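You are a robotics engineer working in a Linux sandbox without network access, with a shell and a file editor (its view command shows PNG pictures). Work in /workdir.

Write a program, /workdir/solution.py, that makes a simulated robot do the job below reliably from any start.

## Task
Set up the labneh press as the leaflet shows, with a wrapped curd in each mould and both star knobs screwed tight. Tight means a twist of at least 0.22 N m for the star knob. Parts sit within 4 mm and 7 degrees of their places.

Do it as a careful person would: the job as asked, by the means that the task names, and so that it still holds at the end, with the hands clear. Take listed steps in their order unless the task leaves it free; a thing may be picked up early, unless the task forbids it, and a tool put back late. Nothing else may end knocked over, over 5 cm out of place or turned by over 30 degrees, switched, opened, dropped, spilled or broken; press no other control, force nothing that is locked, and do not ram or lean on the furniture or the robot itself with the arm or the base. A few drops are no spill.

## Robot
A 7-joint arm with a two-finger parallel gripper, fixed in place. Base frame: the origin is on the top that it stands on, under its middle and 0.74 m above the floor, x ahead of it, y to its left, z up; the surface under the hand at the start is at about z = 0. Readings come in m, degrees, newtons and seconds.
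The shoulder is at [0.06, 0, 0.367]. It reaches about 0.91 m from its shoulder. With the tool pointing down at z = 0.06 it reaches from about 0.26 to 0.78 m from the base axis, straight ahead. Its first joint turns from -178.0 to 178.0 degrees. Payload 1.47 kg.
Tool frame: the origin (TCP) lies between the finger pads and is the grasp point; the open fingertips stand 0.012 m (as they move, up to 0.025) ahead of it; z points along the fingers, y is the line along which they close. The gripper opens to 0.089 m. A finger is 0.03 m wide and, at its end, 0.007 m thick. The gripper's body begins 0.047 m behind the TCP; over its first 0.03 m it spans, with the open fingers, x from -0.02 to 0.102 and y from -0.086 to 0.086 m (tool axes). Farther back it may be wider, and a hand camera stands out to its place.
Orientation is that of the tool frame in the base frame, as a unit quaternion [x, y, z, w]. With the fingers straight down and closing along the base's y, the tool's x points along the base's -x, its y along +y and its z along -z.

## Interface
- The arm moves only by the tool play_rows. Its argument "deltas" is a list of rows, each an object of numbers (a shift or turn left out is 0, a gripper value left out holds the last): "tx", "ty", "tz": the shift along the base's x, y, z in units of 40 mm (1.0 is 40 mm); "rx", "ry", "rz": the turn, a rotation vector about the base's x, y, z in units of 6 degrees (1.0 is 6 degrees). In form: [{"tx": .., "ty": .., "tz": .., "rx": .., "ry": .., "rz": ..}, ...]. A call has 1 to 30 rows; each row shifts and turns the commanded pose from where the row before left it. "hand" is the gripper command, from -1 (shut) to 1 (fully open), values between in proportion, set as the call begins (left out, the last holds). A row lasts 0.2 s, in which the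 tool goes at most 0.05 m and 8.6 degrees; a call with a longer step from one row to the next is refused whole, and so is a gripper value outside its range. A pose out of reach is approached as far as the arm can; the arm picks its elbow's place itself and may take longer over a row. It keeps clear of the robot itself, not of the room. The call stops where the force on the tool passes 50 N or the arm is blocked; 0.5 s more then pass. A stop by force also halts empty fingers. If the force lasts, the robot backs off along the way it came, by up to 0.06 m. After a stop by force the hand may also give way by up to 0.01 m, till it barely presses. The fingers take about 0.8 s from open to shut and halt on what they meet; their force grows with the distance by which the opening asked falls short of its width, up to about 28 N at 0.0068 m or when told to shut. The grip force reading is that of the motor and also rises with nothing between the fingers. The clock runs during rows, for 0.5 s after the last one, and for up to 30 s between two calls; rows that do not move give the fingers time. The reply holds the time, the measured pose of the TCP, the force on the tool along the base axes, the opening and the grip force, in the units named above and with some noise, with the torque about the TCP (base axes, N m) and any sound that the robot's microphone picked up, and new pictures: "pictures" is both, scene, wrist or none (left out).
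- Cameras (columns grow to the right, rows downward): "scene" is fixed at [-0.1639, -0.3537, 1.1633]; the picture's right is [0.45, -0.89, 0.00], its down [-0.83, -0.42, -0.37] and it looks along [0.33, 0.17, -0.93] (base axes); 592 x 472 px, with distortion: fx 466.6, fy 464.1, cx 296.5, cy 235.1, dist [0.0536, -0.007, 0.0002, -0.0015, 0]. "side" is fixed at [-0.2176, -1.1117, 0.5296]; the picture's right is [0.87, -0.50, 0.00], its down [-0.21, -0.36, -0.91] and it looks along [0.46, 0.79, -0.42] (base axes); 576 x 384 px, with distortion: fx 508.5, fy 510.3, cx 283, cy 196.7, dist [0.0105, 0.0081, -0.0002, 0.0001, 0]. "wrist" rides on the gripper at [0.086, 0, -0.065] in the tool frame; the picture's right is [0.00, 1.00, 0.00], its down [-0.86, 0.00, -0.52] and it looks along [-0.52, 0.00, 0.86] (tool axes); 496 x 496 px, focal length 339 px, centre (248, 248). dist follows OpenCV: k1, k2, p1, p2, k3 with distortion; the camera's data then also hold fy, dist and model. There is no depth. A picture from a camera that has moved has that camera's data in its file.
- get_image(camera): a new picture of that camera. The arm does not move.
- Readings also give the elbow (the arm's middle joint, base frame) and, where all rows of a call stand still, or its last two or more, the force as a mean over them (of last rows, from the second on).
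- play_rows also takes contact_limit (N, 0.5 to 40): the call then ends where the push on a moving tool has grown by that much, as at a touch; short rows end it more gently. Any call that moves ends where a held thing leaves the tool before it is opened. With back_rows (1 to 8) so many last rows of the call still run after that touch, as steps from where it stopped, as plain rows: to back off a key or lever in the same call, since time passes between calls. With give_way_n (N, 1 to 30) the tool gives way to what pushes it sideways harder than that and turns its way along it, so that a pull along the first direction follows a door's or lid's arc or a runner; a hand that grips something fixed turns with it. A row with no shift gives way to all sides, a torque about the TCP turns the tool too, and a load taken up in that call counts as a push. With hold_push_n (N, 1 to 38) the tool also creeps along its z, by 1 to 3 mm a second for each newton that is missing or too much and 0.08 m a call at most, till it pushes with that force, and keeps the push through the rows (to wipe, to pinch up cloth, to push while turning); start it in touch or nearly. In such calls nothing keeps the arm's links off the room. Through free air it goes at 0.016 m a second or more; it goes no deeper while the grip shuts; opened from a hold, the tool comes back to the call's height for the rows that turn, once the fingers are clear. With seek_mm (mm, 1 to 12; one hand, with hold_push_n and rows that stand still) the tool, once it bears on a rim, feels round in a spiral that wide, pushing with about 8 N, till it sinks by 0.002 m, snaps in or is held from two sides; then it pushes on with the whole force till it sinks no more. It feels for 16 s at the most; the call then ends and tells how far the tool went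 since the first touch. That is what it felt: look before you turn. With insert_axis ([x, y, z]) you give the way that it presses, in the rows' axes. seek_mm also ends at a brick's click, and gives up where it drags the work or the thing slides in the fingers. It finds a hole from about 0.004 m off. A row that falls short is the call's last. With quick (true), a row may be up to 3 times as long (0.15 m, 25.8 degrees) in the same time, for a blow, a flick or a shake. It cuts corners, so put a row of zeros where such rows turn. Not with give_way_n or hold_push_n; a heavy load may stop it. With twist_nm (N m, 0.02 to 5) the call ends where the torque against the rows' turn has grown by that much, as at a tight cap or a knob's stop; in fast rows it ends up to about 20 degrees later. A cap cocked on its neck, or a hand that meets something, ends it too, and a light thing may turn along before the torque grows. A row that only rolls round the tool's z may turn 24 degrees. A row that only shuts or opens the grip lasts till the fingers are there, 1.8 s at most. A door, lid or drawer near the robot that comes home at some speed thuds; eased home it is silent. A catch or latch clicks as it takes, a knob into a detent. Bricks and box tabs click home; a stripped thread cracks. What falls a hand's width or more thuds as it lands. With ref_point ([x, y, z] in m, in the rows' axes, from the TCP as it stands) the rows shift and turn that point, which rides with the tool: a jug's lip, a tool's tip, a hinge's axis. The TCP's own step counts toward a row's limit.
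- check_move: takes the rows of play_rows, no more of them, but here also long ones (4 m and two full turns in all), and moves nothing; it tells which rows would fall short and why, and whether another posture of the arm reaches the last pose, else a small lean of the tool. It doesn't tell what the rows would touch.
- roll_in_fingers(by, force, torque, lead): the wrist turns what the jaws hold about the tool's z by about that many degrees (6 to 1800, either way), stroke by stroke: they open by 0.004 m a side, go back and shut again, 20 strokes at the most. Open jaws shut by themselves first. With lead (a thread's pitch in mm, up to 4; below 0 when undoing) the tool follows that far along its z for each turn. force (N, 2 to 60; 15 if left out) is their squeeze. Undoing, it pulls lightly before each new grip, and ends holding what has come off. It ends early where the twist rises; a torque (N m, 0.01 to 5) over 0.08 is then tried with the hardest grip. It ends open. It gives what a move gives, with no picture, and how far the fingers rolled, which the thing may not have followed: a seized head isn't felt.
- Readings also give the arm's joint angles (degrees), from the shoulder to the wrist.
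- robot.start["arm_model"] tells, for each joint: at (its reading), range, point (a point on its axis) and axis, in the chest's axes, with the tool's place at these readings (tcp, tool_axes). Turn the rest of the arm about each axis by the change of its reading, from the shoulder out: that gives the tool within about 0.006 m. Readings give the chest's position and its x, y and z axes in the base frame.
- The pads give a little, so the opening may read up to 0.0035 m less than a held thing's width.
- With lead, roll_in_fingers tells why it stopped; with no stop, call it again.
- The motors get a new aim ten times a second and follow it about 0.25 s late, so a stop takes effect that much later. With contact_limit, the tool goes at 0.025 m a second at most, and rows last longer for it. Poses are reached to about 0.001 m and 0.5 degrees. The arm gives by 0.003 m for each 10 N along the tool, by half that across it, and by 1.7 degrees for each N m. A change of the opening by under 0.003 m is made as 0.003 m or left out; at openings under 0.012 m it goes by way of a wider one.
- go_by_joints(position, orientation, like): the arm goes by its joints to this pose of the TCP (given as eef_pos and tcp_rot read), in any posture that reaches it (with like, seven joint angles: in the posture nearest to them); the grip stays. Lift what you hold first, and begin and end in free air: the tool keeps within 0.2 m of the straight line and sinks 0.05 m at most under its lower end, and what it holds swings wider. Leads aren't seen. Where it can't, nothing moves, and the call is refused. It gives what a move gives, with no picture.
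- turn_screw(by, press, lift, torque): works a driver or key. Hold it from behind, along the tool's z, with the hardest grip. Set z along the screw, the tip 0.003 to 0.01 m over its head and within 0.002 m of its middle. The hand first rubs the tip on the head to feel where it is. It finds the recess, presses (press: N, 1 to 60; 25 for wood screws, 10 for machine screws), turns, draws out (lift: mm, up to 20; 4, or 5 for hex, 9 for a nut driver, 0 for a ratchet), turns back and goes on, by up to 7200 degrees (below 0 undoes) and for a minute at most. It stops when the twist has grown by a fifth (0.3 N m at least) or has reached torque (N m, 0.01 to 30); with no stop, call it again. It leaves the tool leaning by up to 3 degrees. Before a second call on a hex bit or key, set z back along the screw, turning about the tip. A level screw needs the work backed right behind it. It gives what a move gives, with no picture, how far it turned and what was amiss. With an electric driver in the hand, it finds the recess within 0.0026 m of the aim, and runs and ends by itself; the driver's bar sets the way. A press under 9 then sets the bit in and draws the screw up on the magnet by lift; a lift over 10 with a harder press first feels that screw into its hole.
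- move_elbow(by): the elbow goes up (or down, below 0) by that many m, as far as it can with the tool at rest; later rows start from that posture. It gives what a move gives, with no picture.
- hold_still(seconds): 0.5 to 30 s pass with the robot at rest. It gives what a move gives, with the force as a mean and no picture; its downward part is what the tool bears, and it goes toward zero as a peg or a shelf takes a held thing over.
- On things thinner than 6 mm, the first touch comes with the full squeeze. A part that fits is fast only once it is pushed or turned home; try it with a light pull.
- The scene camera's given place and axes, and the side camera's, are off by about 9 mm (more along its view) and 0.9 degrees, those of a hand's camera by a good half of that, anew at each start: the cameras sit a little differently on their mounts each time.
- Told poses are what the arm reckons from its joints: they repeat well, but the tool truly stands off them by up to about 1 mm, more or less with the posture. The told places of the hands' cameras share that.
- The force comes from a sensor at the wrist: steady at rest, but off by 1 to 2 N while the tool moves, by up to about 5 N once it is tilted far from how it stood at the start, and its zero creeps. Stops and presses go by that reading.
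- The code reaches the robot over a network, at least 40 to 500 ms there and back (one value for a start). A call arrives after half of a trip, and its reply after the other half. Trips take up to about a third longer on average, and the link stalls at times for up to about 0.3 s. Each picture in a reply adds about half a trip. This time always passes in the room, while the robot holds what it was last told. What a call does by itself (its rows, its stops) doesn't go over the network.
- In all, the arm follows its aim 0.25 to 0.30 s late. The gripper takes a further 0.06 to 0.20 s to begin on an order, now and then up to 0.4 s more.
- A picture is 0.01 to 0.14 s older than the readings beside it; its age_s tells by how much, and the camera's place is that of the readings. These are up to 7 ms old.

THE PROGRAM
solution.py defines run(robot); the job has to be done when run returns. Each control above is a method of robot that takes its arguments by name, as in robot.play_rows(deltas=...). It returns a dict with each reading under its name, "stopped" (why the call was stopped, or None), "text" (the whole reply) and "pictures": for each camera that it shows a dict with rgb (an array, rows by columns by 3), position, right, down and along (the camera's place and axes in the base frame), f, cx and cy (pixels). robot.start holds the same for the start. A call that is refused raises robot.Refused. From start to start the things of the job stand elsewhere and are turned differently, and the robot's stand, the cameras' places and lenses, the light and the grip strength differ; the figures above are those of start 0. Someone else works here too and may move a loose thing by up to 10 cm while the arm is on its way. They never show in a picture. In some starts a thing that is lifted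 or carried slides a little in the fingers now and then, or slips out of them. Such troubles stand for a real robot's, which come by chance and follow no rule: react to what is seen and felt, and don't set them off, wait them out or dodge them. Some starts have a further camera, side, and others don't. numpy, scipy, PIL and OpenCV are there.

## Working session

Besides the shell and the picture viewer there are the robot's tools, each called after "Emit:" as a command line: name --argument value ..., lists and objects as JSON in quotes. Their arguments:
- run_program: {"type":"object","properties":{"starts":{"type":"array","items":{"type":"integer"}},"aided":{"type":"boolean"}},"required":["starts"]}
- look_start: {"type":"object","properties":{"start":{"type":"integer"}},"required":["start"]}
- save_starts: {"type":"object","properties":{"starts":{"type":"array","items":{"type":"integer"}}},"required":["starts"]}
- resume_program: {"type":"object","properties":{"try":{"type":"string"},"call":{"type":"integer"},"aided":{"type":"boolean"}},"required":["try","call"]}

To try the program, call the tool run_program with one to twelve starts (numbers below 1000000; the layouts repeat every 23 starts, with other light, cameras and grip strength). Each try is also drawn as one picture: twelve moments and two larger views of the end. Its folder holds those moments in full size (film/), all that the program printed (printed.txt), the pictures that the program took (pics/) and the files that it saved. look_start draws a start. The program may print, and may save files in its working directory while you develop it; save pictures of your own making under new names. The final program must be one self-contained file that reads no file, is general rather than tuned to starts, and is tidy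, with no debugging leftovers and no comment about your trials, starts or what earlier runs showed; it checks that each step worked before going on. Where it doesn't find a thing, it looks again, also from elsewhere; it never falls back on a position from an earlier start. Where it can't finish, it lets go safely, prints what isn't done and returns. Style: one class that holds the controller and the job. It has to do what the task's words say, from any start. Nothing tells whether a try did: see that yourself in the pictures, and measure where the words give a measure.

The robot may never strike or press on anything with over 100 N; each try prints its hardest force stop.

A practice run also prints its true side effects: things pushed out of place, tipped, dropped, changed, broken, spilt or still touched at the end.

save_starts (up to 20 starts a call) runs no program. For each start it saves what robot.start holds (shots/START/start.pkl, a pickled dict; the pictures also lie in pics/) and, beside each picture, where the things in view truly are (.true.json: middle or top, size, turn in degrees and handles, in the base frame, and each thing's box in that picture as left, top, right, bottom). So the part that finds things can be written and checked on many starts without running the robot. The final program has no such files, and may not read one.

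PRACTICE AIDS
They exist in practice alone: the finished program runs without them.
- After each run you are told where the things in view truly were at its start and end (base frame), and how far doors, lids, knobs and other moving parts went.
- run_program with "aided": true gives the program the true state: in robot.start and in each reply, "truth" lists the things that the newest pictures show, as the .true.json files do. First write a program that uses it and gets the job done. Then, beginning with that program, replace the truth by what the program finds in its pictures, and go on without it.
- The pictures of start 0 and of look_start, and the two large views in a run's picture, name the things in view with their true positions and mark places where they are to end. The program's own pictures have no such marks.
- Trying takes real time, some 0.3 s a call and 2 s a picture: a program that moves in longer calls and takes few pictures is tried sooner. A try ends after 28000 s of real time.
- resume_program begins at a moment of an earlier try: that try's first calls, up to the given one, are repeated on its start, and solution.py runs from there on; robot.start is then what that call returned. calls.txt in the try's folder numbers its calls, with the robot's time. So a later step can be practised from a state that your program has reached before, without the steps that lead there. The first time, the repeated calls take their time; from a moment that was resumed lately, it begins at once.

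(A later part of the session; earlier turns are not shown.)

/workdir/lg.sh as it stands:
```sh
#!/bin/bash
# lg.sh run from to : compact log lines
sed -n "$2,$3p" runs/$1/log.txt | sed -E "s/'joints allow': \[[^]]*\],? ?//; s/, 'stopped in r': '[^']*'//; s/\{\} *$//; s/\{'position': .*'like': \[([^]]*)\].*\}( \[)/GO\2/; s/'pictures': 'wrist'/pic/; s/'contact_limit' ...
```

```bash
cd /workdir && grep -n '====\|TROUBLE' runs/025_start25/log.txt; n=$(grep -n '==== install bar' runs/025_start25/log.txt | cut -d: -f1); ./lg.sh 025_start25 $n $((n+150)) 210
```

```text
69:==== install tray state 53
108:==== install mould state 78
144:==== install mould state 98
178:==== install curd state 116
213:==== install curd state 136
248:==== install plunger state 156
288:==== install plunger state 178
322:==== install bar state 197
331:TROUBLE the fingers met something at the bar
415:TROUBLE the wrist has no room to turn over
530:TROUBLE the bar does not go into its place
642:==== install collar state 426
687:==== install collar state 459
740:==== install knob state 498
890:==== install knob state 602
==== install bar state 197
 #199 t397 play28 [0.4443 0.1378 0.1653] F [0.2 -0.3 -0.1] g 0.0315 0.0 q [-37 9 56 141 -14 35 -4] 
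 #200 t400 play13 [0.3608 0.3449 0.0879] F [0.0 -0.1 0.0] g 0.0315 0.1 q [3 34 44 128 -44 34 14] 
 #201 t401 play1 {hand 0.12} [0.3608 0.3449 0.0878] F [0.0 -0.1 -0.1] g 0.0495 0.1 q [3 34 44 128 -44 34 14] 
 #202 t402 play1 {pic} [0.3608 0.3449 0.0879] F [0.1 0.0 -0.2] g 0.0495 0.1 q [3 34 44 128 -44 34 14] 
view 45
hover bar [0.3492 0.326 0. ] yaw 63.5 tilt 0.0 q 0.84 err [-0.8 1. 0. ] true tilt 0 yaw 64.0
 #203 t404 play4 [0.3581 0.3444 0.0829] F [0.1 -0.2 -0.1] g 0.0495 0.0 q [4 34 42 129 -44 33 17] 
 #204 t407 play14 {cl: 6} [0.3584 0.3437 0.0411] F [0.3 -0.9 1.3] g 0.0495 0.0 q [10 40 35 126 -50 29 22] {'stopped': 'stopped in row 10: the force on the tool changed by as much as was ask'}
TROUBLE the fingers met something at the bar
 truth [([0.334 0.375 0.009] 0)] tool [0.3584 0.3437 0.0411]
 #206 t409 play8 {cl: 12} [0.3581 0.3427 0.0605] F [-0.1 -0.4 -0.3] g 0.0495 0.1 q [7 37 38 128 -47 30 19] 
 #207 t411 play1 {hand 1.0} [0.3581 0.3427 0.0604] F [-0.1 -0.5 -0.2] g 0.0885 0.0 q [7 37 38 128 -47 30 19] 
 #209 t414 play11 [0.3235 0.2982 0.2633] F [-0.2 -0.3 -0.2] g 0.0887 0.1 q [15 -28 43 160 54 16 -39] 
 #210 t415 play1 {pic} [0.3235 0.2982 0.2632] F [-0.1 -0.3 -0.3] g 0.0887 0.0 q [15 -28 43 160 54 16 -39] 
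view 46
 #212 t420 play18 [0.442 0.2891 0.2468] F [0.0 -0.2 -0.4] g 0.0887 0.0 q [-77 -21 109 121 24 55 41] 
 #213 t421 play1 {pic} [0.4419 0.2891 0.2468] F [-0.2 -0.2 -0.2] g 0.0887 0.1 q [-77 -21 109 121 24 55 41] 
view 47
 #215 t427 play24 [0.3017 0.4127 0.2466] F [-0.1 -0.4 -0.2] g 0.0887 0.0 q [-75 -11 132 122 10 52 -66] 
 #216 t428 play1 {pic} [0.3017 0.4126 0.2466] F [-0.1 -0.3 -0.3] g 0.0887 0.1 q [-75 -11 132 122 10 52 -66] 
view 48
candidate bar [ 0.3325 0.3755 -0. ] yaw 65.0 tilt 0.0 q 0.69 err [-1.5 0.5 -0. ] true tilt 0 yaw 66.0
 #218 t432 play13 [0.2191 0.2193 0.2697] F [-0.1 -0.3 -0.3] g 0.0887 0.0 q [-96 42 152 159 -21 62 18] 
 #220 t435 play9 [0.3092 0.3434 0.1726] F [-0.3 -0.5 -0.5] g 0.0887 0.0 q [-41 34 83 150 -104 24 77] 
 #221 t436 play1 {pic} [0.3092 0.3434 0.1726] F [-0.2 -0.5 -0.5] g 0.0887 0.1 q [-41 34 83 150 -104 24 77] 
view 49
 #223 t441 play18 [0.3778 0.3631 0.1697] F [-0.1 -0.1 -0.2] g 0.0887 0.0 q [-16 41 70 121 -49 54 98] 
 #224 t442 play1 {pic} [0.3777 0.363 0.1696] F [-0.1 -0.2 -0.1] g 0.0887 0.0 q [-16 41 70 122 -49 54 98] 
view 50
 #226 t448 play24 [0.3056 0.414 0.1696] F [-0.1 -0.2 -0.4] g 0.0887 0.1 q [-11 60 82 120 -66 70 -22] 
 #227 t449 play1 {pic} [0.3057 0.4139 0.1696] F [-0.1 -0.2 -0.3] g 0.0887 0.0 q [-11 60 82 120 -66 70 -22] 
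view 51
study bar [0.3327 0.3758 0. ] yaw 65.0 tilt 0.0 q 0.91 err [-1.3 0.8 0. ] true tilt 0 yaw 66.0
 #229 t453 play13 [0.2171 0.22 0.2699] F [-0.1 -0.1 -0.2] g 0.0887 0.0 q [-66 61 128 156 -45 78 40] 
 #231 t457 play12 [0.3405 0.3936 0.0876] F [-0.3 -0.5 -0.3] g 0.0887 0.0 q [-7 56 65 120 -68 54 33] 
 #232 t458 play1 {hand 0.12} [0.3405 0.3936 0.0875] F [-0.2 -0.4 -0.4] g 0.0495 0.0 q [-7 56 65 120 -68 54 33] 
 #233 t459 play1 {pic} [0.3405 0.3936 0.0875] F [-0.2 -0.5 -0.3] g 0.0495 0.1 q [-7 56 65 120 -68 54 33] 
view 52
hover bar [0.3325 0.3757 0. ] yaw 64.9 tilt 0.0 q 0.91 err [-1.5 0.7 0. ] true tilt 0 yaw 66.0
 #234 t461 play4 [0.341 0.394 0.0833] F [0.0 0.0 -0.1] g 0.0495 0.1 q [-7 57 64 120 -68 54 33] 
 #235 t464 play15 {cl: 6} [0.3412 0.3943 0.0285] F [-0.4 0.1 -0.2] g 0.0495 0.1 q [-2 62 57 117 -75 50 36] 
 #236 t466 play1 {hand -1.0} [0.3412 0.3944 0.0286] F [0.0 0.3 0.0] g 0.03 27.4 q [-2 62 57 117 -75 50 36] 
 #237 t467 play1 {pic} [0.3413 0.3943 0.0286] F [-0.2 -0.1 -0.2] g 0.03 28.0 q [-2 62 57 117 -75 50 36] 
view 53
held bar [ 0.3321 0.3758 -0.0003] yaw 64.2 tilt 0.8 q 0.68 err [-0.8 0.9 -0.3] true tilt 0 yaw 65.0
 bias [-0.14 -0.53 0.43] [ 0. -0.64 0.91]
 #238 t470 play13 {cl: 8} [0.3411 0.3938 0.0728] F [-0.1 -0.4 -0.9] g 0.03 28.2 q [-5 57 62 119 -69 53 33] 
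 #240 t479 play28 [0.3974 -0.1315 0.2741] F [-0.3 -0.3 -1.2] g 0.03 28.4 q [-119 59 112 139 -54 80 22] 
 #241 t483 play19 [0.1394 -0.2666 0.1941] F [0.0 -0.2 -1.3] g 0.03 28.2 q [-175 96 107 157 -76 101 26] 
 #242 t484 play1 {pic} [0.1394 -0.2667 0.1941] F [0.0 -0.2 -1.3] g 0.03 28.1 q [-175 96 107 157 -76 101 26] 
view 54
 supports 0.63 0.79 0.79
held bar [ 0.125 -0.2529 0.1665] yaw -44.0 tilt 1.1 q 0.79 err [-0.2 -0.8 1.5] true tilt 0 yaw -44.0
 slide [ 0.44 0.22 -0.99] [-0. 0.99 0.14]
host base [ 0.127 -0.2525 0.0002] yaw 136.1 tilt 0.0 q 0.99 err [ 1. -0.5 0.7] true tilt 0 yaw -43.0
 host change [ 1.85 -0.06 0.31] 0.99
 #243 t486 play4 [0.1423 -0.2664 0.1761] F [0.0 -0.1 -1.2] g 0.03 28.2 q [-175 95 103 158 -79 100 27] 
 #244 t489 play20 {cl: 5} [0.1419 -0.2665 0.1487] F [0.7 -0.7 0.3] g 0.03 27.7 q [-175 99 97 158 -86 102 27] {'stopped': 'stopped in row 11: the force on the tool changed by as much as was ask'}
 contact [-0.05 -0.01 15.26]
 #245 t490 play4 [0.1418 -0.2665 0.1486] F [-2.6 1.5 5.7] g 0.03 27.9 q [-174 104 97 158 -88 107 27] 
 stepped [-0.15 -0.01 15.16] 6.9
 #246 t507 play3 {'hold_push_n': 6 'seek_mm': 4 'insert_axis': [0 0 -1]} [0.1409 -0.2663 0.1475] F [0.5 3.2 -0.1] g 0.03 27.9 q [-177 108 96 160 -90 109 26] {'out of reach': 'row 3 (row 3: joint 1 2 at its end 
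 seek [-1.05 0.19 14.06]
 #247 t510 play12 {cl: 12} [0.1385 -0.2678 0.1918] F [0.0 0.0 -1.2] g 0.03 28.3 q [-174 105 107 158 -80 109 28] 
 #248 check row 5 7 9 10 (row 5: joint 1 2 at its end (1 is at the shoulder); short by 0.006 m and 3.0 degrees; another posture of the arm reaches the last pose)
 #249 check row 13 14 15 (row 13: joint 1 2 at its end (1 is at the shoulder); short by 0.007 m and 0.0 degrees; another posture of the arm reaches the last pose)
 #251 t516 play18 [0.0374 -0.3149 0.2883] F [0.0 -0.4 -1.4] g 0.03 28.1 q [-175 102 125 142 -69 120 113] 
 #252 t517 play1 {pic} [0.0375 -0.3149 0.2883] F [-0.1 -0.4 -1.5] g 0.03 27.9 q [-175 102 125 142 -69 120 113] 
view 55
 #254 t522 play23 [0.2355 -0.2619 0.288] F [-0.3 -0.3 -1.2] g 0.03 27.5 q [-139 99 124 142 -68 118 11] 
 #255 t523 play1 {pic} [0.2356 -0.2618 0.288] F [-0.3 -0.4 -1.3] g 0.03 27.5 q [-139 99 124 142 -68 118 11] 
view 56
 #257 t527 play15 [0.1657 -0.4009 0.2652] F [-0.1 -0.3 -1.1] g 0.03 28.2 q [-144 91 113 118 -71 116 53] 
 #258 t528 play1 {pic} [0.1657 -0.4009 0.2652] F [-0.1 -0.2 -1.1] g 0.03 27.9 q [-144 91 113 118 -71 116 53] 
view 57
press base [ 0.1283 -0.253 0.0002] yaw 136.1 tilt 0.0 q 0.30 err [ 2.3 -1. 0.7] true tilt 0 yaw -43.0
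 #260 t532 play9 [0.144 -0.2674 0.1929] F [-0.2 0.0 -1.3] g 0.03 27.9 q [-170 103 107 156 -79 110 30] 
 #261 t532 play1 {pic} [0.144 -0.2674 0.1929] F [-0.2 -0.1 -1.2] g 0.03 27.7 q [-170 103 107 156 -79 110 30] 
view 58
 supports 0.21 0.72 0.82
held bar [ 0.1281 -0.2527 0.1686] yaw -44.0 tilt 5.0 q 0.72 err [-0.3 -0.2 1.6] true tilt 7 yaw -44.0
 slide [-1.13 0.2 -2.83] [ 0. -4.78 -0.1 ]
 #262 check row 2 (row 2: joint 1 2 at its end (1 is at the shoulder); short by 0.053 m and 0.0 degrees; another posture of the arm reaches the last pose)
 #263 check row 2 (row 2: joint 1 2 at its end (1 is at the shoulder); short by 0.053 m and 0.0 degrees; another posture of the arm reaches the last pose)
 #264 check row 23 24 25 26 27 28 (row 23: joint 1 7 at its end (1 is at the shoulder); short by 0.001 m and 6.0 degrees; another posture of the arm reaches the last pose)
 #265 check row 23 24 25 26 27 28 (row 23: joint 1 7 at its end (1 is at the shoulder); short by 0.001 m and 6.0 degrees; another posture of the arm reaches the last pose)
 #267 t537 play8 [0.14 -0.2569 0.2701] F [-0.1 -0.2 -1.5] g 0.03 27.4 q [-168 96 123 152 -63 111 60] 
 #268 check row 6 (row 6: joint 1 2 at its end (1 is at the shoulder); short by 0.052 m and 0.0 degrees; another posture of the arm reaches the last pose)
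 #269 check row 10 (row 10: joint 1 2 at its end (1 is at the shoulder); short by 0.052 m and 0.0 degrees; another posture of the arm reaches the last pose)
 #270 check row 19 20 21 22 23 24 (row 19: joint 1 7 at its end (1 is at the shoulder); short by 0.004 m and 6.0 degrees; another posture of the arm reaches the last pose)
 #271 check row 23 24 25 26 27 28 29 (row 23: joint 1 7 at its end (1 is at the shoulder); short by 0.003 m and 5.0 degrees; another posture of the arm reaches the last pose)
 #273 t540 play4 [0.1392 -0.2583 0.2695] F [0.0 -0.2 -1.5] g 0.03 27.7 q [-168 96 123 152 -63 111 59] 
TROUBLE the wrist has no room to turn over
 truth [([0.133 -0.239 0.252] 6)] tool [ 0.1392 -0.2583 0.2695]
 #275 t542 play4 [0.1392 -0.2583 0.2696] F [0.0 -0.1 -1.5] g 0.03 28.0 q [-168 96 123 152 -63 111 59] 
 #276 t544 play8 {cl: 12} [0.1393 -0.2587 0.2895] F [-0.1 -0.1 -1.3] g 0.03 27.7 q [-167 94 126 149 -60 111 60] 
 #277 t545 play1 {pic} [0.1393 -0.2587 0.2894] F [-0.1 -0.1 -1.4] g 0.03 28.2 q [-167 94 126 149 -60 111 60] 
view 59
 supports 0.63 0.81 0.8
held bar [ 0.1328 -0.239 0.2644] yaw -72.4 tilt 4.6 q 0.81 err [-0. 0.3 1.3] true tilt 6 yaw -72.0
 slide [ 0.48 -0.12 0.35] [-0. -0.58 -0.08]
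 #279 t552 play17 [0.4146 -0.101 0.0689] F [-0.3 -0.1 -1.2] g 0.03 28.3 q [-108 94 80 145 -104 85 53] 
 #280 t556 play20 {cl: 4} [0.4149 -0.1012 0.0283] F [-0.4 -0.1 -0.6] g 0.03 28.3 q [-107 95 73 144 -110 81 53] {'stopped': 'stopped in row 16: the force on the tool changed by as much as was ask'}
 #281 t558 play1 {hand -0.05} [0.4152 -0.1013 0.0282] F [-0.3 -0.2 -0.4] g 0.042 0.0 q [-107 95 73 143 -110 81 53] 
 #282 t560 play7 [0.4146 -0.1005 0.0885] F [0.0 -0.1 -0.4] g 0.042 0.0 q [-108 93 84 146 -100 86 53] 
 #284 t563 play10 [0.3195 -0.0744 0.2693] F [-0.3 0.0 -0.5] g 0.0425 0.1 q [-116 89 122 153 -60 103 56] 
 #285 check row 4 5 (row 4: the arm would meet the robot's body; short by 0.01 m and 3.0 degrees; another posture of the arm reaches the last pose)
 #287 t567 play11 [0.3593 -0.0855 0.1742] F [-0.5 -0.1 -0.9] g 0.042 0.1 q [-159 26 120 169 -111 11 83] 
 #288 t568 play1 {pic} [0.3594 -0.0855 0.1743] F [-0.4 -0.1 -0.8] g 0.042 0.0 q [-159 26 120 169 -111 11 83] 
view 60
 #290 t573 play18 [0.3996 -0.1439 0.1712] F [-0.4 -0.1 -0.4] g 0.042 0.0 q [-122 17 96 148 -29 37 85] 
 #291 t574 play1 {pic} [0.3996 -0.1439 0.1712] F [-0.4 -0.1 -0.3] g 0.042 0.0 q [-122 17 96 148 -29 37 85] 
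view 61
 #293 t580 play24 [0.4232 -0.058 0.1711] F [-0.2 0.0 -0.4] g 0.042 0.1 q [-102 44 92 145 -58 55 -21] 
 #294 t581 play1 {pic} [0.4232 -0.0581 0.1711] F [-0.3 0.0 -0.4] g 0.042 0.0 q [-102 44 92 145 -58 55 -21] 
view 62
study bar [ 0.3971 -0.096 0. ] yaw -15.7 tilt 0.0 q 0.87 err [0.1 1. 0. ] true tilt 0 yaw -15.0
 #296 t586 play14 [0.3204 -0.0733 0.2705] F [-0.1 -0.4 -0.5] g 0.0425 0.1 q [-143 55 133 156 -39 72 34] 
 #297 t588 go_b0 GO [0.2105 -0.0266 0.1358] F [0.0 -0.4 -0.2] g 0.042 0.1 q [-100 23 88 157 -26 68 22] 
 #298 t590 go_b0 GO [0.2109 -0.1012 0.1591] F [0.0 -0.1 -0.3] g 0.042 0.1 q [-55 -7 40 158 -13 64 11] 
 #299 t592 go_b0 GO [0.3224 -0.0737 0.2793] F [-0.3 0.0 -0.6] g 0.042 0.0 q [-15 -38 0 158 0 60 0] 
 #300 t593 play2 [0.3222 -0.0739 0.2794] F [-0.2 0.1 -0.6] g 0.042 0.0 q [-15 -38 0 158 0 60 0] 
 #302 t596 play10 [0.4163 -0.1015 0.0875] F [-0.3 -0.2 -0.5] g 0.042 0.0 q [-15 14 -1 149 0 17 -1] 
 #303 t597 play1 {hand 0.12} [0.4164 -0.1016 0.0875] F [-0.2 -0.1 -0.5] g 0.05 0.1 q [-15 14 -1 149 0 17 -1] 
 #304 t598 play1 {pic} [0.4163 -0.1015 0.0875] F [-0.3 -0.2 -0.5] g 0.05 0.0 q [-15 14 -1 149 0 17 -1] 
view 63
hover bar [ 0.3967 -0.0959 0. ] yaw -15.7 tilt 0.0 q 0.97 err [-0.3 1.1 0. ] true tilt 0 yaw -15.0
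 #305 t599 play4 [0.4154 -0.1013 0.0836] F [-0.2 -0.3 -0.3] g 0.05 0.0 q [-15 14 -1 149 0 16 -1] 
 #306 t603 play15 {cl: 6} [0.4164 -0.1015 0.0285] F [-0.2 -0.1 -0.4] g 0.05 0.0 q [-15 26 0 147 1 7 -1] 
 #307 t604 play1 {hand -1.0} [0.4162 -0.1013 0.0286] F [0.0 -0.3 0.4] g 0.03 28.0 q [-16 26 0 147 1 7 -1] 
 #308 t605 play1 {pic} [0.4159 -0.1012 0.0285] F [-1.1 -0.4 -0.5] g 0.03 27.7 q [-16 26 0 147 1 7 -1] 
view 64
held bar [ 0.3973 -0.0955 0.0001] yaw -16.8 tilt 0.3 q 0.77 err [0.3 0.5 0.1] true tilt 0 yaw -16.0
 bias [ 1.06 -0.27 -0.11] [0. 0.16 0.92]
 #309 t609 play13 {cl: 8} [0.4162 -0.1013 0.0733] F [-0.2 -0.3 -1.2] g 0.03 27.7 q [-16 17 0 149 1 14 -1] 
 #311 t613 play16 [0.143 -0.2671 0.1936] F [-0.3 -0.2 -1.2] g 0.03 27.9 q [-51 -26 -25 164 -17 41 -17] 
 #312 t614 play1 {pic} [0.1431 -0.267 0.1936] F [-0.2 0.0 -1.2] g 0.03 28.1 q [-51 -26 -25 164 -17 41 -17] 
view 65
 supports 0.77 0.84 0.84
held bar [ 0.1281 -0.2527 0.1652] yaw -43.8 tilt 0.2 q 0.84 err [-0.8 1.3 0.2] true tilt 0 yaw -44.0
 slide [-0.13 0.03 -0.06] [-0. -0.04 0. ]
host base [ 0.1271 -0.2523 0.0001] yaw 136.1 tilt 0.0 q 0.99 err [ 1.1 -0.3 0.6] true tilt 0 yaw -43.0
 host change [-1.2 0.68 -0.14] 0.99
 #313 t616 play4 [0.1416 -0.2662 0.178] F [-0.3 -0.2 -1.2] g 0.03 27.8 q [-51 -23 -26 166 -17 37 -17] 
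 #314 t617 play21 {cl: 5} [0.1421 -0.267 0.1733] F [0.0 -0.4 -0.1] g 0.03 27.8 q [-50 -22 -26 166 -17 36 -17] {'stopped': 'stopped in row 4: the force on the tool changed by as much as was aske'}
 contact [ 0.25 -0.51 38.72]
 #315 t619 play4 [0.1419 -0.2671 0.1733] F [0.7 0.8 3.5] g 0.03 28.0 q [-50 -22 -26 166 -17 36 -17] 
 stepped [ 0.05 -0.61 38.72] 4.7
 #316 t625 play3 {'hold_push_n': 6 'seek_mm': 4 'insert_axis': [0 0 -1]} [0.1411 -0.2647 0.1475] F [0.2 -0.4 -0.5] g 0.03 28.0 q [-50 -17 -26 168 -19 27 -16] {'stopped': 'stopped in row 3: it sank and bears aga
 seek [-0.75 1.79 12.92]
```

```bash
cd /workdir && ./lg.sh 025_start25 472 645 200 | grep -v '^view\|pic}'
```

```text
 seek [-0.75 1.79 12.92]
 #317 t629 play13 {cl: 12} [0.1409 -0.2649 0.1932] F [-0.1 0.0 -1.5] g 0.03 27.8 q [-52 -28 -24 166 -19 40 -16] 
 #319 t633 play13 [0.1177 -0.216 0.3079] F [-0.5 0.0 -1.2] g 0.03 28.2 q [-23 -115 -32 178 -55 96 44] 
 #322 t639 play19 [0.0369 -0.315 0.2881] F [-0.3 -0.2 -1.0] g 0.03 27.9 q [-18 -66 -59 145 -52 86 97] 
 #325 t646 play24 [0.2357 -0.2616 0.2885] F [-0.2 0.1 -1.1] g 0.03 27.7 q [26 -77 -60 144 -58 96 1] 
press base [ 0.1274 -0.2532 0.0001] yaw 136.1 tilt 0.0 q 0.28 err [ 1.4 -1.2 0.6] true tilt 0 yaw -43.0
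 #328 t650 play9 [0.1423 -0.267 0.1936] F [-0.2 -0.4 -1.1] g 0.03 28.0 q [1 -82 -73 158 -71 89 24] 
 supports 0.27 0.74 0.76
held bar [ 0.1261 -0.2519 0.1681] yaw -43.6 tilt 5.5 q 0.74 err [-1.2 1.5 1.1] true tilt 5 yaw -44.0
 slide [-1.68 0.05 -2.8 ] [ 0. -5.37 0.04]
 #331 t653 play4 [0.1419 -0.267 0.1929] F [-0.2 -0.2 -1.4] g 0.03 27.9 q [-5 -85 -73 162 -75 86 22] 
 supports 0.78 0.78 0.78
held bar [ 0.1276 -0.2535 0.1653] yaw -44.1 tilt 0.2 q 0.78 err [-1.4 1.5 0.3] true tilt 0 yaw -44.0
 slide [-0. -0.01 -0.05] [ 0. -0.14 0. ]
host base [ 0.1269 -0.2526 0.0002] yaw 136.1 tilt 0.0 q 0.99 err [ 0.9 -0.6 0.7] true tilt 0 yaw -43.0
 host change [-0.5 0.61 0.1 ] 0.99
 #333 t656 play4 [0.1407 -0.2659 0.1766] F [-0.4 -0.1 -1.1] g 0.03 27.9 q [-6 -85 -77 163 -78 84 22] 
 #334 t658 play4 [0.1417 -0.2663 0.1763] F [-0.3 0.1 -0.9] g 0.03 28.3 q [-6 -85 -77 163 -78 84 21] 
 #335 t659 play4 [0.1405 -0.2658 0.1771] F [-0.3 0.0 -1.0] g 0.03 27.7 q [-6 -85 -77 163 -78 84 22] 
 #336 t660 play21 {cl: 5} [0.1411 -0.2665 0.1727] F [0.2 -0.7 1.6] g 0.03 27.5 q [-6 -85 -78 163 -80 84 22] {'stopped': 'stopped in row 4: the force on the tool changed by as much as was aske'}
 contact [-0.05 -0.28 38.96]
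 #337 t662 play4 [0.1411 -0.2667 0.1727] F [-0.2 -0.6 3.4] g 0.03 27.9 q [-6 -85 -78 163 -80 84 22] 
 stepped [-0.05 -0.48 38.96] 4.4
 #338 t667 play3 {'hold_push_n': 6 'seek_mm': 4 'insert_axis': [0 0 -1]} [0.1382 -0.2657 0.1668] F [-0.6 0.3 -0.4] g 0.03 27.9 q [-8 -85 -80 164 -81 82 20] {'stopped': 'stopped in row 3: it sank and b
 seek [-2.95 0.52 33.06]
 #339 t670 play9 {cl: 12} [0.1383 -0.2649 0.1922] F [-0.4 -0.2 -1.2] g 0.03 28.1 q [-7 -85 -74 163 -74 84 20] 
 #341 t671 play4 [0.1411 -0.2661 0.193] F [-0.3 -0.2 -1.3] g 0.03 27.7 q [-6 -84 -73 162 -74 84 22] 
 supports 0.18 0.84 0.84
held bar [ 0.1278 -0.2535 0.1649] yaw -44.2 tilt 3.4 q 0.84 err [-0.6 0.9 0.9] true tilt 3 yaw -44.0
 slide [1.09 0.03 0.49] [ 0. 3.18 -0.04]
 #344 t674 play4 [0.1415 -0.2669 0.1925] F [-0.4 0.1 -1.2] g 0.03 28.3 q [-2 -82 -73 160 -72 87 23] 
 supports 0.85 0.87 0.87
held bar [ 0.1269 -0.253 0.1656] yaw -43.7 tilt 0.0 q 0.87 err [-1.1 1. 0.6] true tilt 0 yaw -44.0
 slide [ 0.03 -0.01 0.03] [ 0. 0.09 -0.01]
host base [ 0.1268 -0.2527 0.0003] yaw 136.1 tilt 0.0 q 0.99 err [ 0.8 -0.7 0.8] true tilt 0 yaw -43.0
 host change [-0.14 -0.05 0.14] 0.99
 #346 t677 play4 [0.1413 -0.2669 0.1763] F [-0.5 -0.2 -1.2] g 0.03 28.1 q [-2 -82 -77 161 -76 85 23] 
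 #347 t678 play21 {cl: 5} [0.1411 -0.2672 0.1722] F [-0.4 -0.2 -0.9] g 0.03 27.7 q [-2 -82 -78 161 -76 84 23] {'stopped': 'stopped in row 4: the force on the tool changed by as much as was aske'}
 contact [-0.19 -0.67 38.94]
 #348 t680 play4 [0.1414 -0.2666 0.1722] F [0.0 0.1 5.6] g 0.03 28.1 q [-2 -82 -78 161 -77 84 24] 
 stepped [ 0.11 -0.07 38.94] 6.8
 #349 t686 play3 {'hold_push_n': 6 'seek_mm': 4 'insert_axis': [0 0 -1]} [0.14 -0.2651 0.158] F [-0.6 -0.2 1.0] g 0.03 27.5 q [-6 -82 -82 164 -82 80 20] {'stopped': 'stopped in row 3: it sank and bear
 seek [-1.29 1.43 24.74]
 #350 t688 play10 {cl: 12} [0.14 -0.2651 0.1921] F [-0.1 -0.1 -1.4] g 0.03 27.7 q [-6 -83 -73 162 -74 84 20] 
TROUBLE the bar does not go into its place
 truth [([0.127 -0.253 0.174] 0)] tool [ 0.14 -0.2651 0.1921]
 #352 t690 play4 [0.14 -0.2651 0.192] F [-0.2 0.0 -1.4] g 0.03 28.4 q [-6 -83 -73 162 -74 84 20] 
 #353 t692 play7 {cl: 12} [0.1399 -0.2649 0.2123] F [-0.4 -0.1 -1.2] g 0.03 28.2 q [-6 -83 -69 161 -69 85 19] 
 supports 0.21 0.77 0.78
held bar [ 0.1252 -0.2517 0.1857] yaw -42.5 tilt 0.1 q 0.77 err [-1.8 1.3 0.7] true tilt 0 yaw -43.0
 slide [-1.01 -0.03 -1.4 ] [ 0. -2.97 0.05]
 #356 t701 play16 [0.4155 -0.1015 0.0683] F [-0.3 -0.1 -1.1] g 0.03 27.4 q [76 -75 -104 145 -97 68 56] 
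 #357 t705 play19 {cl: 4} [0.4162 -0.1023 0.0274] F [-0.5 -0.2 -0.2] g 0.03 28.1 q [78 -79 -111 142 -104 65 57] {'stopped': 'stopped in row 16: the force on the tool changed by as much as was ask'}
 #358 t707 play1 {hand -0.05} [0.415 -0.1019 0.0275] F [-0.2 -0.1 -0.7] g 0.042 0.1 q [78 -78 -111 143 -104 65 57] 
 #359 t709 play7 [0.4155 -0.1019 0.0872] F [-0.6 -0.1 -0.3] g 0.042 0.0 q [74 -74 -100 146 -94 68 55] 
 #361 t712 play10 [0.3194 -0.0739 0.2699] F [-0.1 -0.2 -0.4] g 0.042 0.0 q [54 -76 -56 154 -54 91 49] 
 #362 t713 go_b0 GO [0.301 -0.0785 0.3246] F [-0.1 0.0 -0.5] g 0.042 0.0 q [17 -56 -27 156 -26 75 23] 
 #363 t715 go_b0 GO [0.3219 -0.0745 0.2786] F [-0.4 -0.1 -0.2] g 0.042 0.1 q [-15 -38 0 158 0 60 0] 
 #364 t716 play2 [0.322 -0.0745 0.2791] F [-0.4 -0.1 -0.2] g 0.042 0.2 q [-15 -38 -1 158 0 60 0] 
 #366 t719 play8 [0.3583 -0.0852 0.1745] F [-0.3 0.1 -0.3] g 0.042 0.0 q [-44 -18 14 181 -41 -17 29] 
 #369 t724 play18 [0.4001 -0.1438 0.1713] F [-0.4 -0.1 -0.3] g 0.042 0.0 q [3 -3 -26 149 -2 33 65] 
 #372 t731 play24 [0.424 -0.0574 0.1709] F [-0.3 0.0 -0.4] g 0.042 0.2 q [13 -3 -22 149 -2 33 -61] 
study bar [ 0.3973 -0.0964 0. ] yaw -15.7 tilt 0.0 q 0.90 err [-0.7 0.6 -0. ] true tilt 0 yaw -15.0
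 #375 t737 play14 [0.4162 -0.1025 0.0881] F [-0.3 -0.2 -0.2] g 0.042 0.1 q [9 15 -22 149 20 18 -16] 
 #376 t739 play1 {hand 0.12} [0.4161 -0.1025 0.0881] F [-0.3 -0.2 -0.2] g 0.05 0.0 q [9 15 -22 149 20 18 -16] 
hover bar [ 0.3974 -0.0966 0. ] yaw -15.7 tilt 0.0 q 0.97 err [-0.6 0.4 0. ] true tilt 0 yaw -15.0
 #378 t742 play4 [0.4174 -0.1013 0.0831] F [-0.1 -0.1 -0.3] g 0.05 0.1 q [10 16 -22 148 20 18 -14] 
 #379 t745 play14 {cl: 6} [0.4157 -0.1025 0.0288] F [-0.3 0.0 -0.3] g 0.05 0.1 q [1 28 -11 145 32 9 -25] 
 #380 t747 play1 {hand -1.0} [0.4157 -0.1025 0.0289] F [0.4 -0.5 -0.2] g 0.03 27.6 q [1 28 -11 145 32 9 -25] 
held bar [ 0.3973 -0.0972 0.0002] yaw -16.5 tilt 0.2 q 0.80 err [0.3 0.8 0.2] true tilt 0 yaw -16.0
 bias [-0.02 -0.19 -0.07] [0. 0.23 0.84]
 #382 t751 play13 {cl: 8} [0.4159 -0.103 0.0736] F [-0.3 0.0 -1.1] g 0.03 27.3 q [10 18 -21 148 24 16 -18] 
 #384 t756 play16 [0.141 -0.2662 0.1934] F [-0.4 -0.2 -1.2] g 0.03 27.4 q [-31 -34 -47 164 -34 46 -4] 
 supports 0.76 0.8 0.8
held bar [ 0.1271 -0.2526 0.1647] yaw -44.1 tilt 0.1 q 0.80 err [0.1 0.4 0.7] true tilt 0 yaw -44.0
 slide [-0.31 -0. -0.08] [-0. -0.01 0.01]
host base [ 0.1269 -0.2522 0.0002] yaw 136.1 tilt 0.0 q 0.99 err [ 0.9 -0.2 0.7] true tilt 0 yaw -43.0
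 host change [ 0.16 0.41 -0.1 ] 0.99
 #386 t758 play4 [0.1407 -0.2652 0.1781] F [-0.1 -0.2 -1.3] g 0.03 27.5 q [-30 -31 -50 165 -35 42 -4] 
 #387 t760 play21 {cl: 5} [0.1412 -0.2659 0.1736] F [-0.3 0.0 -0.7] g 0.03 28.2 q [-30 -29 -50 165 -35 41 -4] {'stopped': 'stopped in row 4: the force on the tool changed by as much as was aske'}
 contact [ 0.43 -0.33 38.6 ]
 #388 t761 play4 [0.1397 -0.265 0.1717] F [0.2 0.8 -1.2] g 0.03 28.3 q [-30 -29 -50 165 -35 40 -4] 
 #389 t763 play4 [0.141 -0.2658 0.17] F [-1.0 -0.9 -0.5] g 0.03 27.9 q [-30 -28 -50 165 -35 39 -4] 
 #390 t764 play4 [0.1413 -0.2662 0.168] F [0.0 -0.7 0.7] g 0.03 27.8 q [-29 -28 -51 165 -35 39 -4] 
 #391 t766 play4 [0.1405 -0.2652 0.1648] F [-1.7 -2.1 -0.1] g 0.03 27.7 q [-29 -27 -51 165 -35 38 -4] 
 #392 t767 play4 [0.1406 -0.2654 0.1637] F [-0.5 -1.0 -0.4] g 0.03 27.9 q [-29 -27 -51 165 -35 38 -4] 
 #393 t769 play4 [0.1411 -0.2657 0.1616] F [-0.4 -0.6 -0.5] g 0.03 27.7 q [-29 -26 -52 165 -35 37 -4] 
 #394 t770 play4 [0.141 -0.2658 0.1598] F [0.5 -0.5 0.4] g 0.03 28.1 q [-29 -26 -52 166 -35 36 -4] 
 #395 t772 play4 [0.1409 -0.2658 0.1595] F [1.0 2.1 6.8] g 0.03 28.0 q [-29 -26 -52 166 -35 36 -5] 
 stepped [ 0.13 -0.23 24.5 ] 8.1
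 #396 t776 play3 {'hold_push_n': 6 'seek_mm': 4 'insert_axis': [0 0 -1]} [0.139 -0.2642 0.152] F [0.5 -1.0 0.3] g 0.03 28.1 q [-32 -26 -53 169 -38 30 -5] {'stopped': 'stopped in row 3: it sank and bea
 seek [-1.77 1.37 17. ]
 #397 t779 play12 {cl: 12} [0.1393 -0.2637 0.1944] F [-0.3 0.1 -1.2] g 0.03 27.9 q [-35 -38 -46 167 -37 43 -5] 
 #399 t783 play13 [0.1173 -0.217 0.3078] F [-0.2 0.0 -1.4] g 0.03 27.5 q [-23 -115 -32 178 -56 96 44] 
 #402 t789 play19 [0.0373 -0.3141 0.2885] F [-0.4 -0.2 -1.4] g 0.03 27.6 q [-19 -66 -59 146 -52 86 97] 
 #405 t796 play24 [0.2355 -0.262 0.2884] F [-0.4 -0.3 -1.2] g 0.03 27.3 q [26 -77 -60 144 -58 96 1] 
press base [ 0.1274 -0.2532 0.0002] yaw 136.0 tilt 0.0 q 0.25 err [ 1.4 -1.2 0.7] true tilt 0 yaw -43.0
 #408 t800 play9 [0.1412 -0.2662 0.1941] F [-0.3 0.0 -1.2] g 0.03 28.0 q [1 -82 -73 158 -71 89 24] 
 supports 0.6 0.81 0.86
held bar [ 0.1271 -0.2527 0.1653] yaw -43.8 tilt 1.2 q 0.81 err [-0.1 -0.6 0.3] true tilt 1 yaw -44.0
 slide [-0.35 0.02 -0.06] [ 0. 1.08 -0.07]
host base [ 0.1268 -0.2528 0.0003] yaw 136.1 tilt 0.0 q 0.98 err [ 0.8 -0.8 0.8] true tilt 0 yaw -43.0
 host change [-0.54 0.42 0.04] 0.98
 #410 t803 play4 [0.1415 -0.2667 0.1774] F [-0.1 0.0 -0.8] g 0.03 27.8 q [2 -81 -76 158 -74 87 24] 
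 #411 t805 play20 {cl: 5} [0.1413 -0.2667 0.1596] F [-0.4 -0.6 -1.3] g 0.03 27.6 q [2 -81 -80 159 -77 86 25] {'stopped': 'stopped in row 8: the force on the tool changed by as much as was aske'}
 contact [-0.01 0.04 24.99]
 #412 t807 play4 [0.1413 -0.2667 0.1596] F [-1.2 1.5 6.7] g 0.03 27.5 q [2 -81 -80 159 -77 86 25] 
 stepped [-0.01 0.04 24.99] 7.5
 #413 t812 play3 {'hold_push_n': 6 'seek_mm': 4 'insert_axis': [0 0 -1]} [0.1393 -0.2647 0.1523] F [-0.7 0.1 -0.4] g 0.03 27.6 q [-5 -82 -83 163 -83 81 22] {'stopped': 'stopped in row 3: it sank and b
 seek [-2.01 2.04 17.69]
 #414 t815 play12 {cl: 12} [0.1393 -0.264 0.1936] F [-0.6 -0.2 -1.3] g 0.03 27.9 q [-5 -83 -73 162 -73 85 22] 
 #416 t817 play4 [0.141 -0.2675 0.1937] F [-0.3 0.2 -1.4] g 0.03 27.6 q [1 -79 -73 157 -70 87 24] 
 supports 0.78 0.83 0.83
held bar [ 0.1264 -0.2535 0.1658] yaw -43.8 tilt 0.4 q 0.83 err [-0.5 -0.5 0.8] true tilt 0 yaw -44.0
 slide [-0.12 0.08 -0.45] [ 0. -0.28 -0.11]
host base [ 0.1265 -0.2528 0.0004] yaw 136.1 tilt 0.0 q 1.00 err [ 0.5 -0.8 0.9] true tilt 0 yaw -43.0
 host change [-0.34 0.01 0.13] 1.0
 #418 t820 play4 [0.1413 -0.2662 0.1778] F [-0.2 -0.1 -1.2] g 0.03 27.6 q [1 -79 -76 158 -73 86 24] 
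 #419 t821 play4 [0.1412 -0.2664 0.1775] F [-0.3 -0.2 -1.2] g 0.03 27.8 q [1 -79 -76 158 -73 86 24] 
 #420 t822 play4 [0.1408 -0.2672 0.1778] F [-0.4 0.0 -1.1] g 0.03 27.9 q [1 -79 -76 158 -73 86 24] 
 #421 t824 play21 {cl: 5} [0.1404 -0.2679 0.173] F [-0.4 0.1 -0.1] g 0.03 28.2 q [1 -79 -77 158 -74 85 24] {'stopped': 'stopped in row 4: the force on the tool changed by as much as was aske'}
 contact [-0.57 -1.17 38.25]
 #422 t826 play4 [0.1406 -0.2675 0.1729] F [-2.5 -0.9 4.2] g 0.03 28.8 q [1 -79 -78 158 -74 85 24] 
 stepped [-0.37 -0.77 38.15] 5.3
 #423 t834 play3 {'hold_push_n': 6 'seek_mm': 4 'insert_axis': [0 0 -1]} [0.1409 -0.2671 0.1316] F [0.1 -0.3 2.6] g 0.03 27.6 q [5 -77 -87 156 -78 82 23] {'stopped': 'stopped in row 3: it sank and bea
 seek [-0.07 -0.37 -3.15]
 #424 t835 play1 {hand -0.05} [0.1407 -0.2671 0.1305] F [-0.3 -0.1 -0.3] g 0.042 0.1 q [5 -77 -88 156 -79 82 23] 
 #425 t837 play7 [0.1411 -0.267 0.1995] F [-0.2 0.2 -0.3] g 0.0425 0.1 q [3 -77 -73 154 -65 88 22] 
placed bar [ 0.1263 -0.2516 0.1064] yaw -44.0 tilt 0.0 q 0.92 err [ 0.3 -0.6 0.4] true tilt 0 yaw -43.0
 placed change [-0.24 1.16 0. ]
==== install collar state 426
 #428 t842 play9 [0.1282 -0.261 0.2704] F [-0.4 0.1 -0.5] g 0.0425 0.1 q [-5 -75 -56 154 -54 90 49] 
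 #431 t844 play2 [0.1281 -0.261 0.2704] F [-0.4 0.1 -0.4] g 0.0425 0.0 q [-5 -75 -56 154 -54 90 49] 
 #433 t847 play12 [0.1791 -0.4568 0.0875] F [-0.7 0.0 -0.3] g 0.042 0.0 q [35 -73 -103 121 -82 70 48] 
```

```bash
cd /workdir && for d in runs/018_* runs/019_* runs/02[0-5]_*; do echo "$d $(grep -m1 calibrated $d/log.txt) | $(grep -m1 'centre' $d/log.txt) | $(grep -A1 '^held tray' $d/log.txt | grep -m1 bias) | $(grep -A1 '^held bar' $d/log.txt | grep -m1 bias)"; done
```

```text
runs/018_start1 calibrated 5 0.92 |  |    bias [-0.56 -0.29 -0.6 ] [-0.    0.32 -0.22] |    bias [-0.61 -0.78  1.42] [-0.   -2.27 -0.28]
runs/018_start2 calibrated 6 0.9 |  |    bias [-0.01 -0.18 -0.03] [-0.    0.55  0.18] |    bias [0.14 0.33 0.01] [-0.    0.27  0.04]
runs/018_start3 calibrated 3 0.89 |  |    bias [-0.06  0.44 -0.28] [-0.    0.01 -0.2 ] | 
runs/018_start6 calibrated 8 0.91 |  |    bias [-0.39  0.3   0.02] [0.   0.13 0.05] |    bias [-0.23 -0.2   0.02] [ 0.   -0.42 -0.01]
runs/019_start2  |  |  | 
runs/020_start2  |  |  | 
runs/021_start1 calibrated 5 0.91 |    centre -1.16 0.96 |    bias [-1.48 -0.53  1.2 ] [-0.   -2.24 -0.36] |    bias [-0.18  0.49  0.87] [ 0.   -1.64 -0.45]
runs/021_start25  |  |  | 
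runs/021_start39  |  |  | 
runs/021_start40 calibrated 6 0.92 |    centre -0.07 0.9 |    bias [ 0.3   0.48 -0.26] [0.   0.15 0.13] |    bias [ 0.25 -0.12 -0.15] [ 0.   -0.21  0.11]
runs/024_start40  |  |  | 
runs/025_start25 calibrated 6 0.83 |    centre 1.32 0.93 |    bias [-1.06  0.79  0.26] [-0.   -0.16  0.78] |    bias [-0.14 -0.53  0.43] [ 0.   -0.64  0.91]
runs/025_start30 calibrated 8 0.89 |    centre -0.29 0.97 |    bias [ 0.08 -0.8   0.3 ] [-0.    0.1  -0.41] |    bias [-0.1   0.07 -0.42] [-0.    0.35 -0.38]
runs/025_start32 calibrated 5 0.89 |    centre 0.6 0.95 |    bias [ 0.25 -0.07 -1.2 ] [ 0.    0.41 -0.  ] |    bias [ 0.19 -0.09 -1.34] [0.   0.13 0.13]
runs/025_start35 calibrated 8 0.89 |    centre -0.6 0.77 |    bias [-0.21 -0.93  0.73] [-0.   -0.59  0.05] | 
runs/025_start38 calibrated 8 0.87 |    centre 0.49 0.98 |    bias [ 0.12  1.12 -0.08] [0.   0.05 0.14] |    bias [ 0.12 -0.11 -0.29] [-0.    0.39  0.26]
runs/025_start39 calibrated 2 0.89 |  |  | 
runs/025_start43 calibrated 8 0.86 |    centre 0.07 0.99 |    bias [ 1.34 -0.48 -0.34] [-0.    0.45 -0.41] |    bias [-0.42  0.07 -0.59] [-0.    0.27 -0.27]
runs/025_start44 calibrated 8 0.9 |    centre -0.32 0.7 |    bias [ 0.18 -0.86 -0.2 ] [-0.    0.13 -0.42] |    bias [ 0.28  0.01 -0.81] [ 0.    0.09 -0.19]grep: runs/024_start40/log.txt: No such file or directory
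grep: runs/024_start40/log.txt: No such file or directory
grep: runs/024_start40/log.txt: No such file or directory
grep: runs/024_start40/log.txt: No such file or directory
```

```bash
cd /workdir && n=$(grep -n '==== install bar' runs/025_start35/log.txt | cut -d: -f1); ./lg.sh 025_start35 $n $((n+45)) 230 | grep -v '^view\|pic}'; grep '^found' runs/025_start35/log.txt | cut -c1-100; ls runs/025_start35 | grep -i 'rec\|state'
```

```text
==== install bar state 333
TROUBLE the bar is out of reach
 truth [([0.203 -0.017 0.009] 0)] tool [ 0.074 -0.3884 0.1551]
 #335 t712 play7 {cl: 12} [0.0737 -0.3881 0.1754] F [0.3 0.6 -0.4] g 0.0317 0.1 q [-47 0 -41 145 0 35 -7] {'stops so far': 1}
 #336 t714 play1 {hand 1.0} [0.0737 -0.3881 0.1753] F [0.3 0.7 -0.6] g 0.0884 0.0 q [-47 0 -41 145 0 35 -7] {'stops so far': 1}
 #338 t728 play17 [0.2271 -0.1163 0.2428] F [0.7 0.4 -0.6] g 0.0884 0.1 q [-20 -58 -17 172 -16 65 55] {'stops so far': 1}
 #341 t736 play28 [0.2481 0.0741 0.2432] F [0.5 0.5 -0.2] g 0.0884 0.0 q [38 -58 -18 172 -16 66 -28] {'stops so far': 1}
 #344 t742 play17 [0.3445 -0.0339 0.223] F [0.3 0.5 -0.3] g 0.0884 0.0 q [20 -21 -27 153 -11 57 9] {'stops so far': 1}
candidate bar [ 0.2034 -0.0177 -0. ] yaw 98.2 tilt 0.0 q 0.69 err [ 0.4 -0.7 -0. ] true tilt 0 yaw -82.0
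 #347 t751 play18 [0.2151 -0.0664 0.1663] F [0.3 0.4 -0.5] g 0.0884 0.0 q [20 -95 -70 181 -70 95 97] {'stops so far': 1}
 #350 t760 play28 [0.2501 0.0316 0.1665] F [0.3 0.6 -0.4] g 0.0884 0.1 q [63 -96 -74 176 -75 97 -3] {'stops so far': 1}
 #351 t761 play4 [0.2258 0.0271 0.1668] F [0.2 0.4 -0.3] g 0.0884 0.0 q [54 -99 -72 181 -72 99 -8] {'stops so far': 1}
 #354 t767 play19 [0.2796 -0.0258 0.156] F [0.4 0.3 -0.3] g 0.0884 0.2 q [64 -84 -80 162 -70 93 53] {'stops so far': 1}
study bar [ 0.2028 -0.0173 0. ] yaw 98.2 tilt 0.0 q 0.81 err [-0.2 -0.3 0. ] true tilt 0 yaw -82.0
TROUBLE the bar is out of reach
 truth [([0.203 -0.017 0.009] 0)] tool [ 0.2796 -0.0258 0.156 ]
 #357 t772 play7 {cl: 12} [0.2794 -0.0258 0.1755] F [0.3 0.7 -0.2] g 0.0884 0.0 q [64 -84 -75 162 -66 95 53] {'stops so far': 1}
 #358 t773 play1 {hand 1.0} [0.2793 -0.0256 0.1764] F [0.2 0.6 -0.3] g 0.0884 0.1 q [64 -84 -75 162 -66 95 53] {'stops so far': 1}
 #360 t776 play7 [0.3279 -0.033 0.2701] F [0.2 0.8 -0.4] g 0.0884 0.0 q [69 -84 -58 153 -58 98 54] {'stops so far': 1}
 #361 t778 go_b0 GO [0.3042 -0.0404 0.3351] F [0.6 0.6 -0.4] g 0.0884 0.1 q [29 -59 -27 156 -27 78 25] {'stops so far': 1}
 #362 t780 go_b0 GO [0.3304 -0.0332 0.2796] F [0.5 0.5 -0.1] g 0.0884 0.1 q [-7 -38 0 158 0 60 0] {'stops so far': 1}
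 #363 t781 play2 [0.33 -0.0334 0.2797] F [0.3 0.7 -0.3] g 0.0884 0.1 q [-7 -38 0 158 0 60 0] {'stops so far': 1}
 #365 t790 play16 [0.2267 -0.116 0.2424] F [0.3 0.5 -0.7] g 0.0884 0.1 q [-20 -58 -16 172 -15 65 54] {'stops so far': 1}
 #368 t798 play28 [0.2487 0.074 0.2451] F [0.4 0.5 -0.4] g 0.0884 0.0 q [37 -58 -17 172 -16 66 -29] {'stops so far': 1}
 #371 t804 play17 [0.3434 -0.0336 0.2222] F [0.0 0.4 -0.3] g 0.0884 0.1 q [18 -21 -24 153 -10 57 8] {'stops so far': 1}
candidate bar [ 0.2035 -0.0176 -0. ] yaw 98.1 tilt 0.0 q 0.65 err [ 0.5 -0.6 -0. ] true tilt 0 yaw -82.0
 #374 t814 play18 [0.2151 -0.0671 0.1666] F [0.1 0.4 -0.6] g 0.0884 0.0 q [19 -92 -68 181 -69 91 97] {'stops so far': 1}
found leaflet [ 0.5635  0.1989 -0.    ] yaw -88.5 tilt 0.0 q 0.56 
found base [ 0.0884 -0.4237  0.    ] yaw 114.3 tilt 0.0 q 0.72 err [0.4 0.3 0.5] true tilt 0 yaw 114
found collar [ 0.5102 -0.5681 -0.    ] yaw -0.0 tilt 0.0 q 0.80 err [ 2.2  0.9 -0. ] true tilt 0 yaw
found collar [ 0.3103 -0.6631 -0.    ] yaw -0.0 tilt 0.0 q 0.76 err [ 2.3 -0.1 -0. ] true tilt 0 yaw
found mould [0.3394 0.3469 0.    ] yaw -0.0 tilt 0.0 q 0.69 err [0.4 0.9 0. ] true tilt 0 yaw -126.0
found mould [0.2188 0.1656 0.    ] yaw -0.0 tilt 0.0 q 0.65 err [-0.2 -0.4  0. ] true tilt 0 yaw 85.
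found plunger [0.3883 0.1278 0.    ] yaw -0.0 tilt 0.0 q 0.62 err [0.3 0.8 0. ] true tilt 0 yaw 153.
found bar [ 0.2028 -0.0173 -0.    ] yaw 98.2 tilt 0.0 q 0.62 err [-0.2 -0.3 -0. ] true tilt 0 yaw -8
found plunger [ 0.4241 -0.064   0.    ] yaw -0.0 tilt 0.0 q 0.58 err [1.1 1.  0. ] true tilt 0 yaw 9
found curd [ 0.3635 -0.5477  0.    ] yaw 0.0 tilt 0.0 q 0.45 err [ 4.5 -0.7 -4. ] true tilt 13 yaw -
found tray [ 0.3239 -0.2944 -0.    ] yaw 160.8 tilt 0.0 q 0.45 err [-0.1  1.6 -0. ] true tilt 0 yaw 
found slate [ 0.2897 -0.4993 -0.    ] yaw 101.5 tilt 0.0 q 0.39 err [ 2.7  1.7 -0. ] true tilt 0 yaw
found knob [ 0.4149 -0.4289 -0.    ] yaw 11.5 tilt 0.0 q 0.32 err [-0.1  1.1 -0. ] true tilt 0 yaw -
found knob [ 0.2532 -0.6806 -0.    ] yaw -30.3 tilt 0.0 q 0.29 err [ 2.2  1.4 -0. ] true tilt 0 yaw 
found curd [ 0.2481 -0.4362  0.    ] yaw -0.0 tilt 0.0 q 0.24 err [ 2.1 -0.2 -8. ] true tilt 0 yaw 1
rec067.jpg
rec144.jpg
rec270.jpg
rec334.jpg
rec356.jpg
rec383.jpg
rec410.jpg
rec437.jpg
rec464.jpg
rec491.jpg
state.pkl
state055.pkl
state066_rec.pkl
state112.pkl
state136.pkl
state143_rec.pkl
state184.pkl
state231.pkl
state260.pkl
state269_rec.pkl
state313.pkl
state333.pkl
state333_rec.pkl
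state355_rec.pkl
state382_rec.pkl
state409_rec.pkl
state436_rec.pkl
state463_rec.pkl
state490_rec.pkl
```

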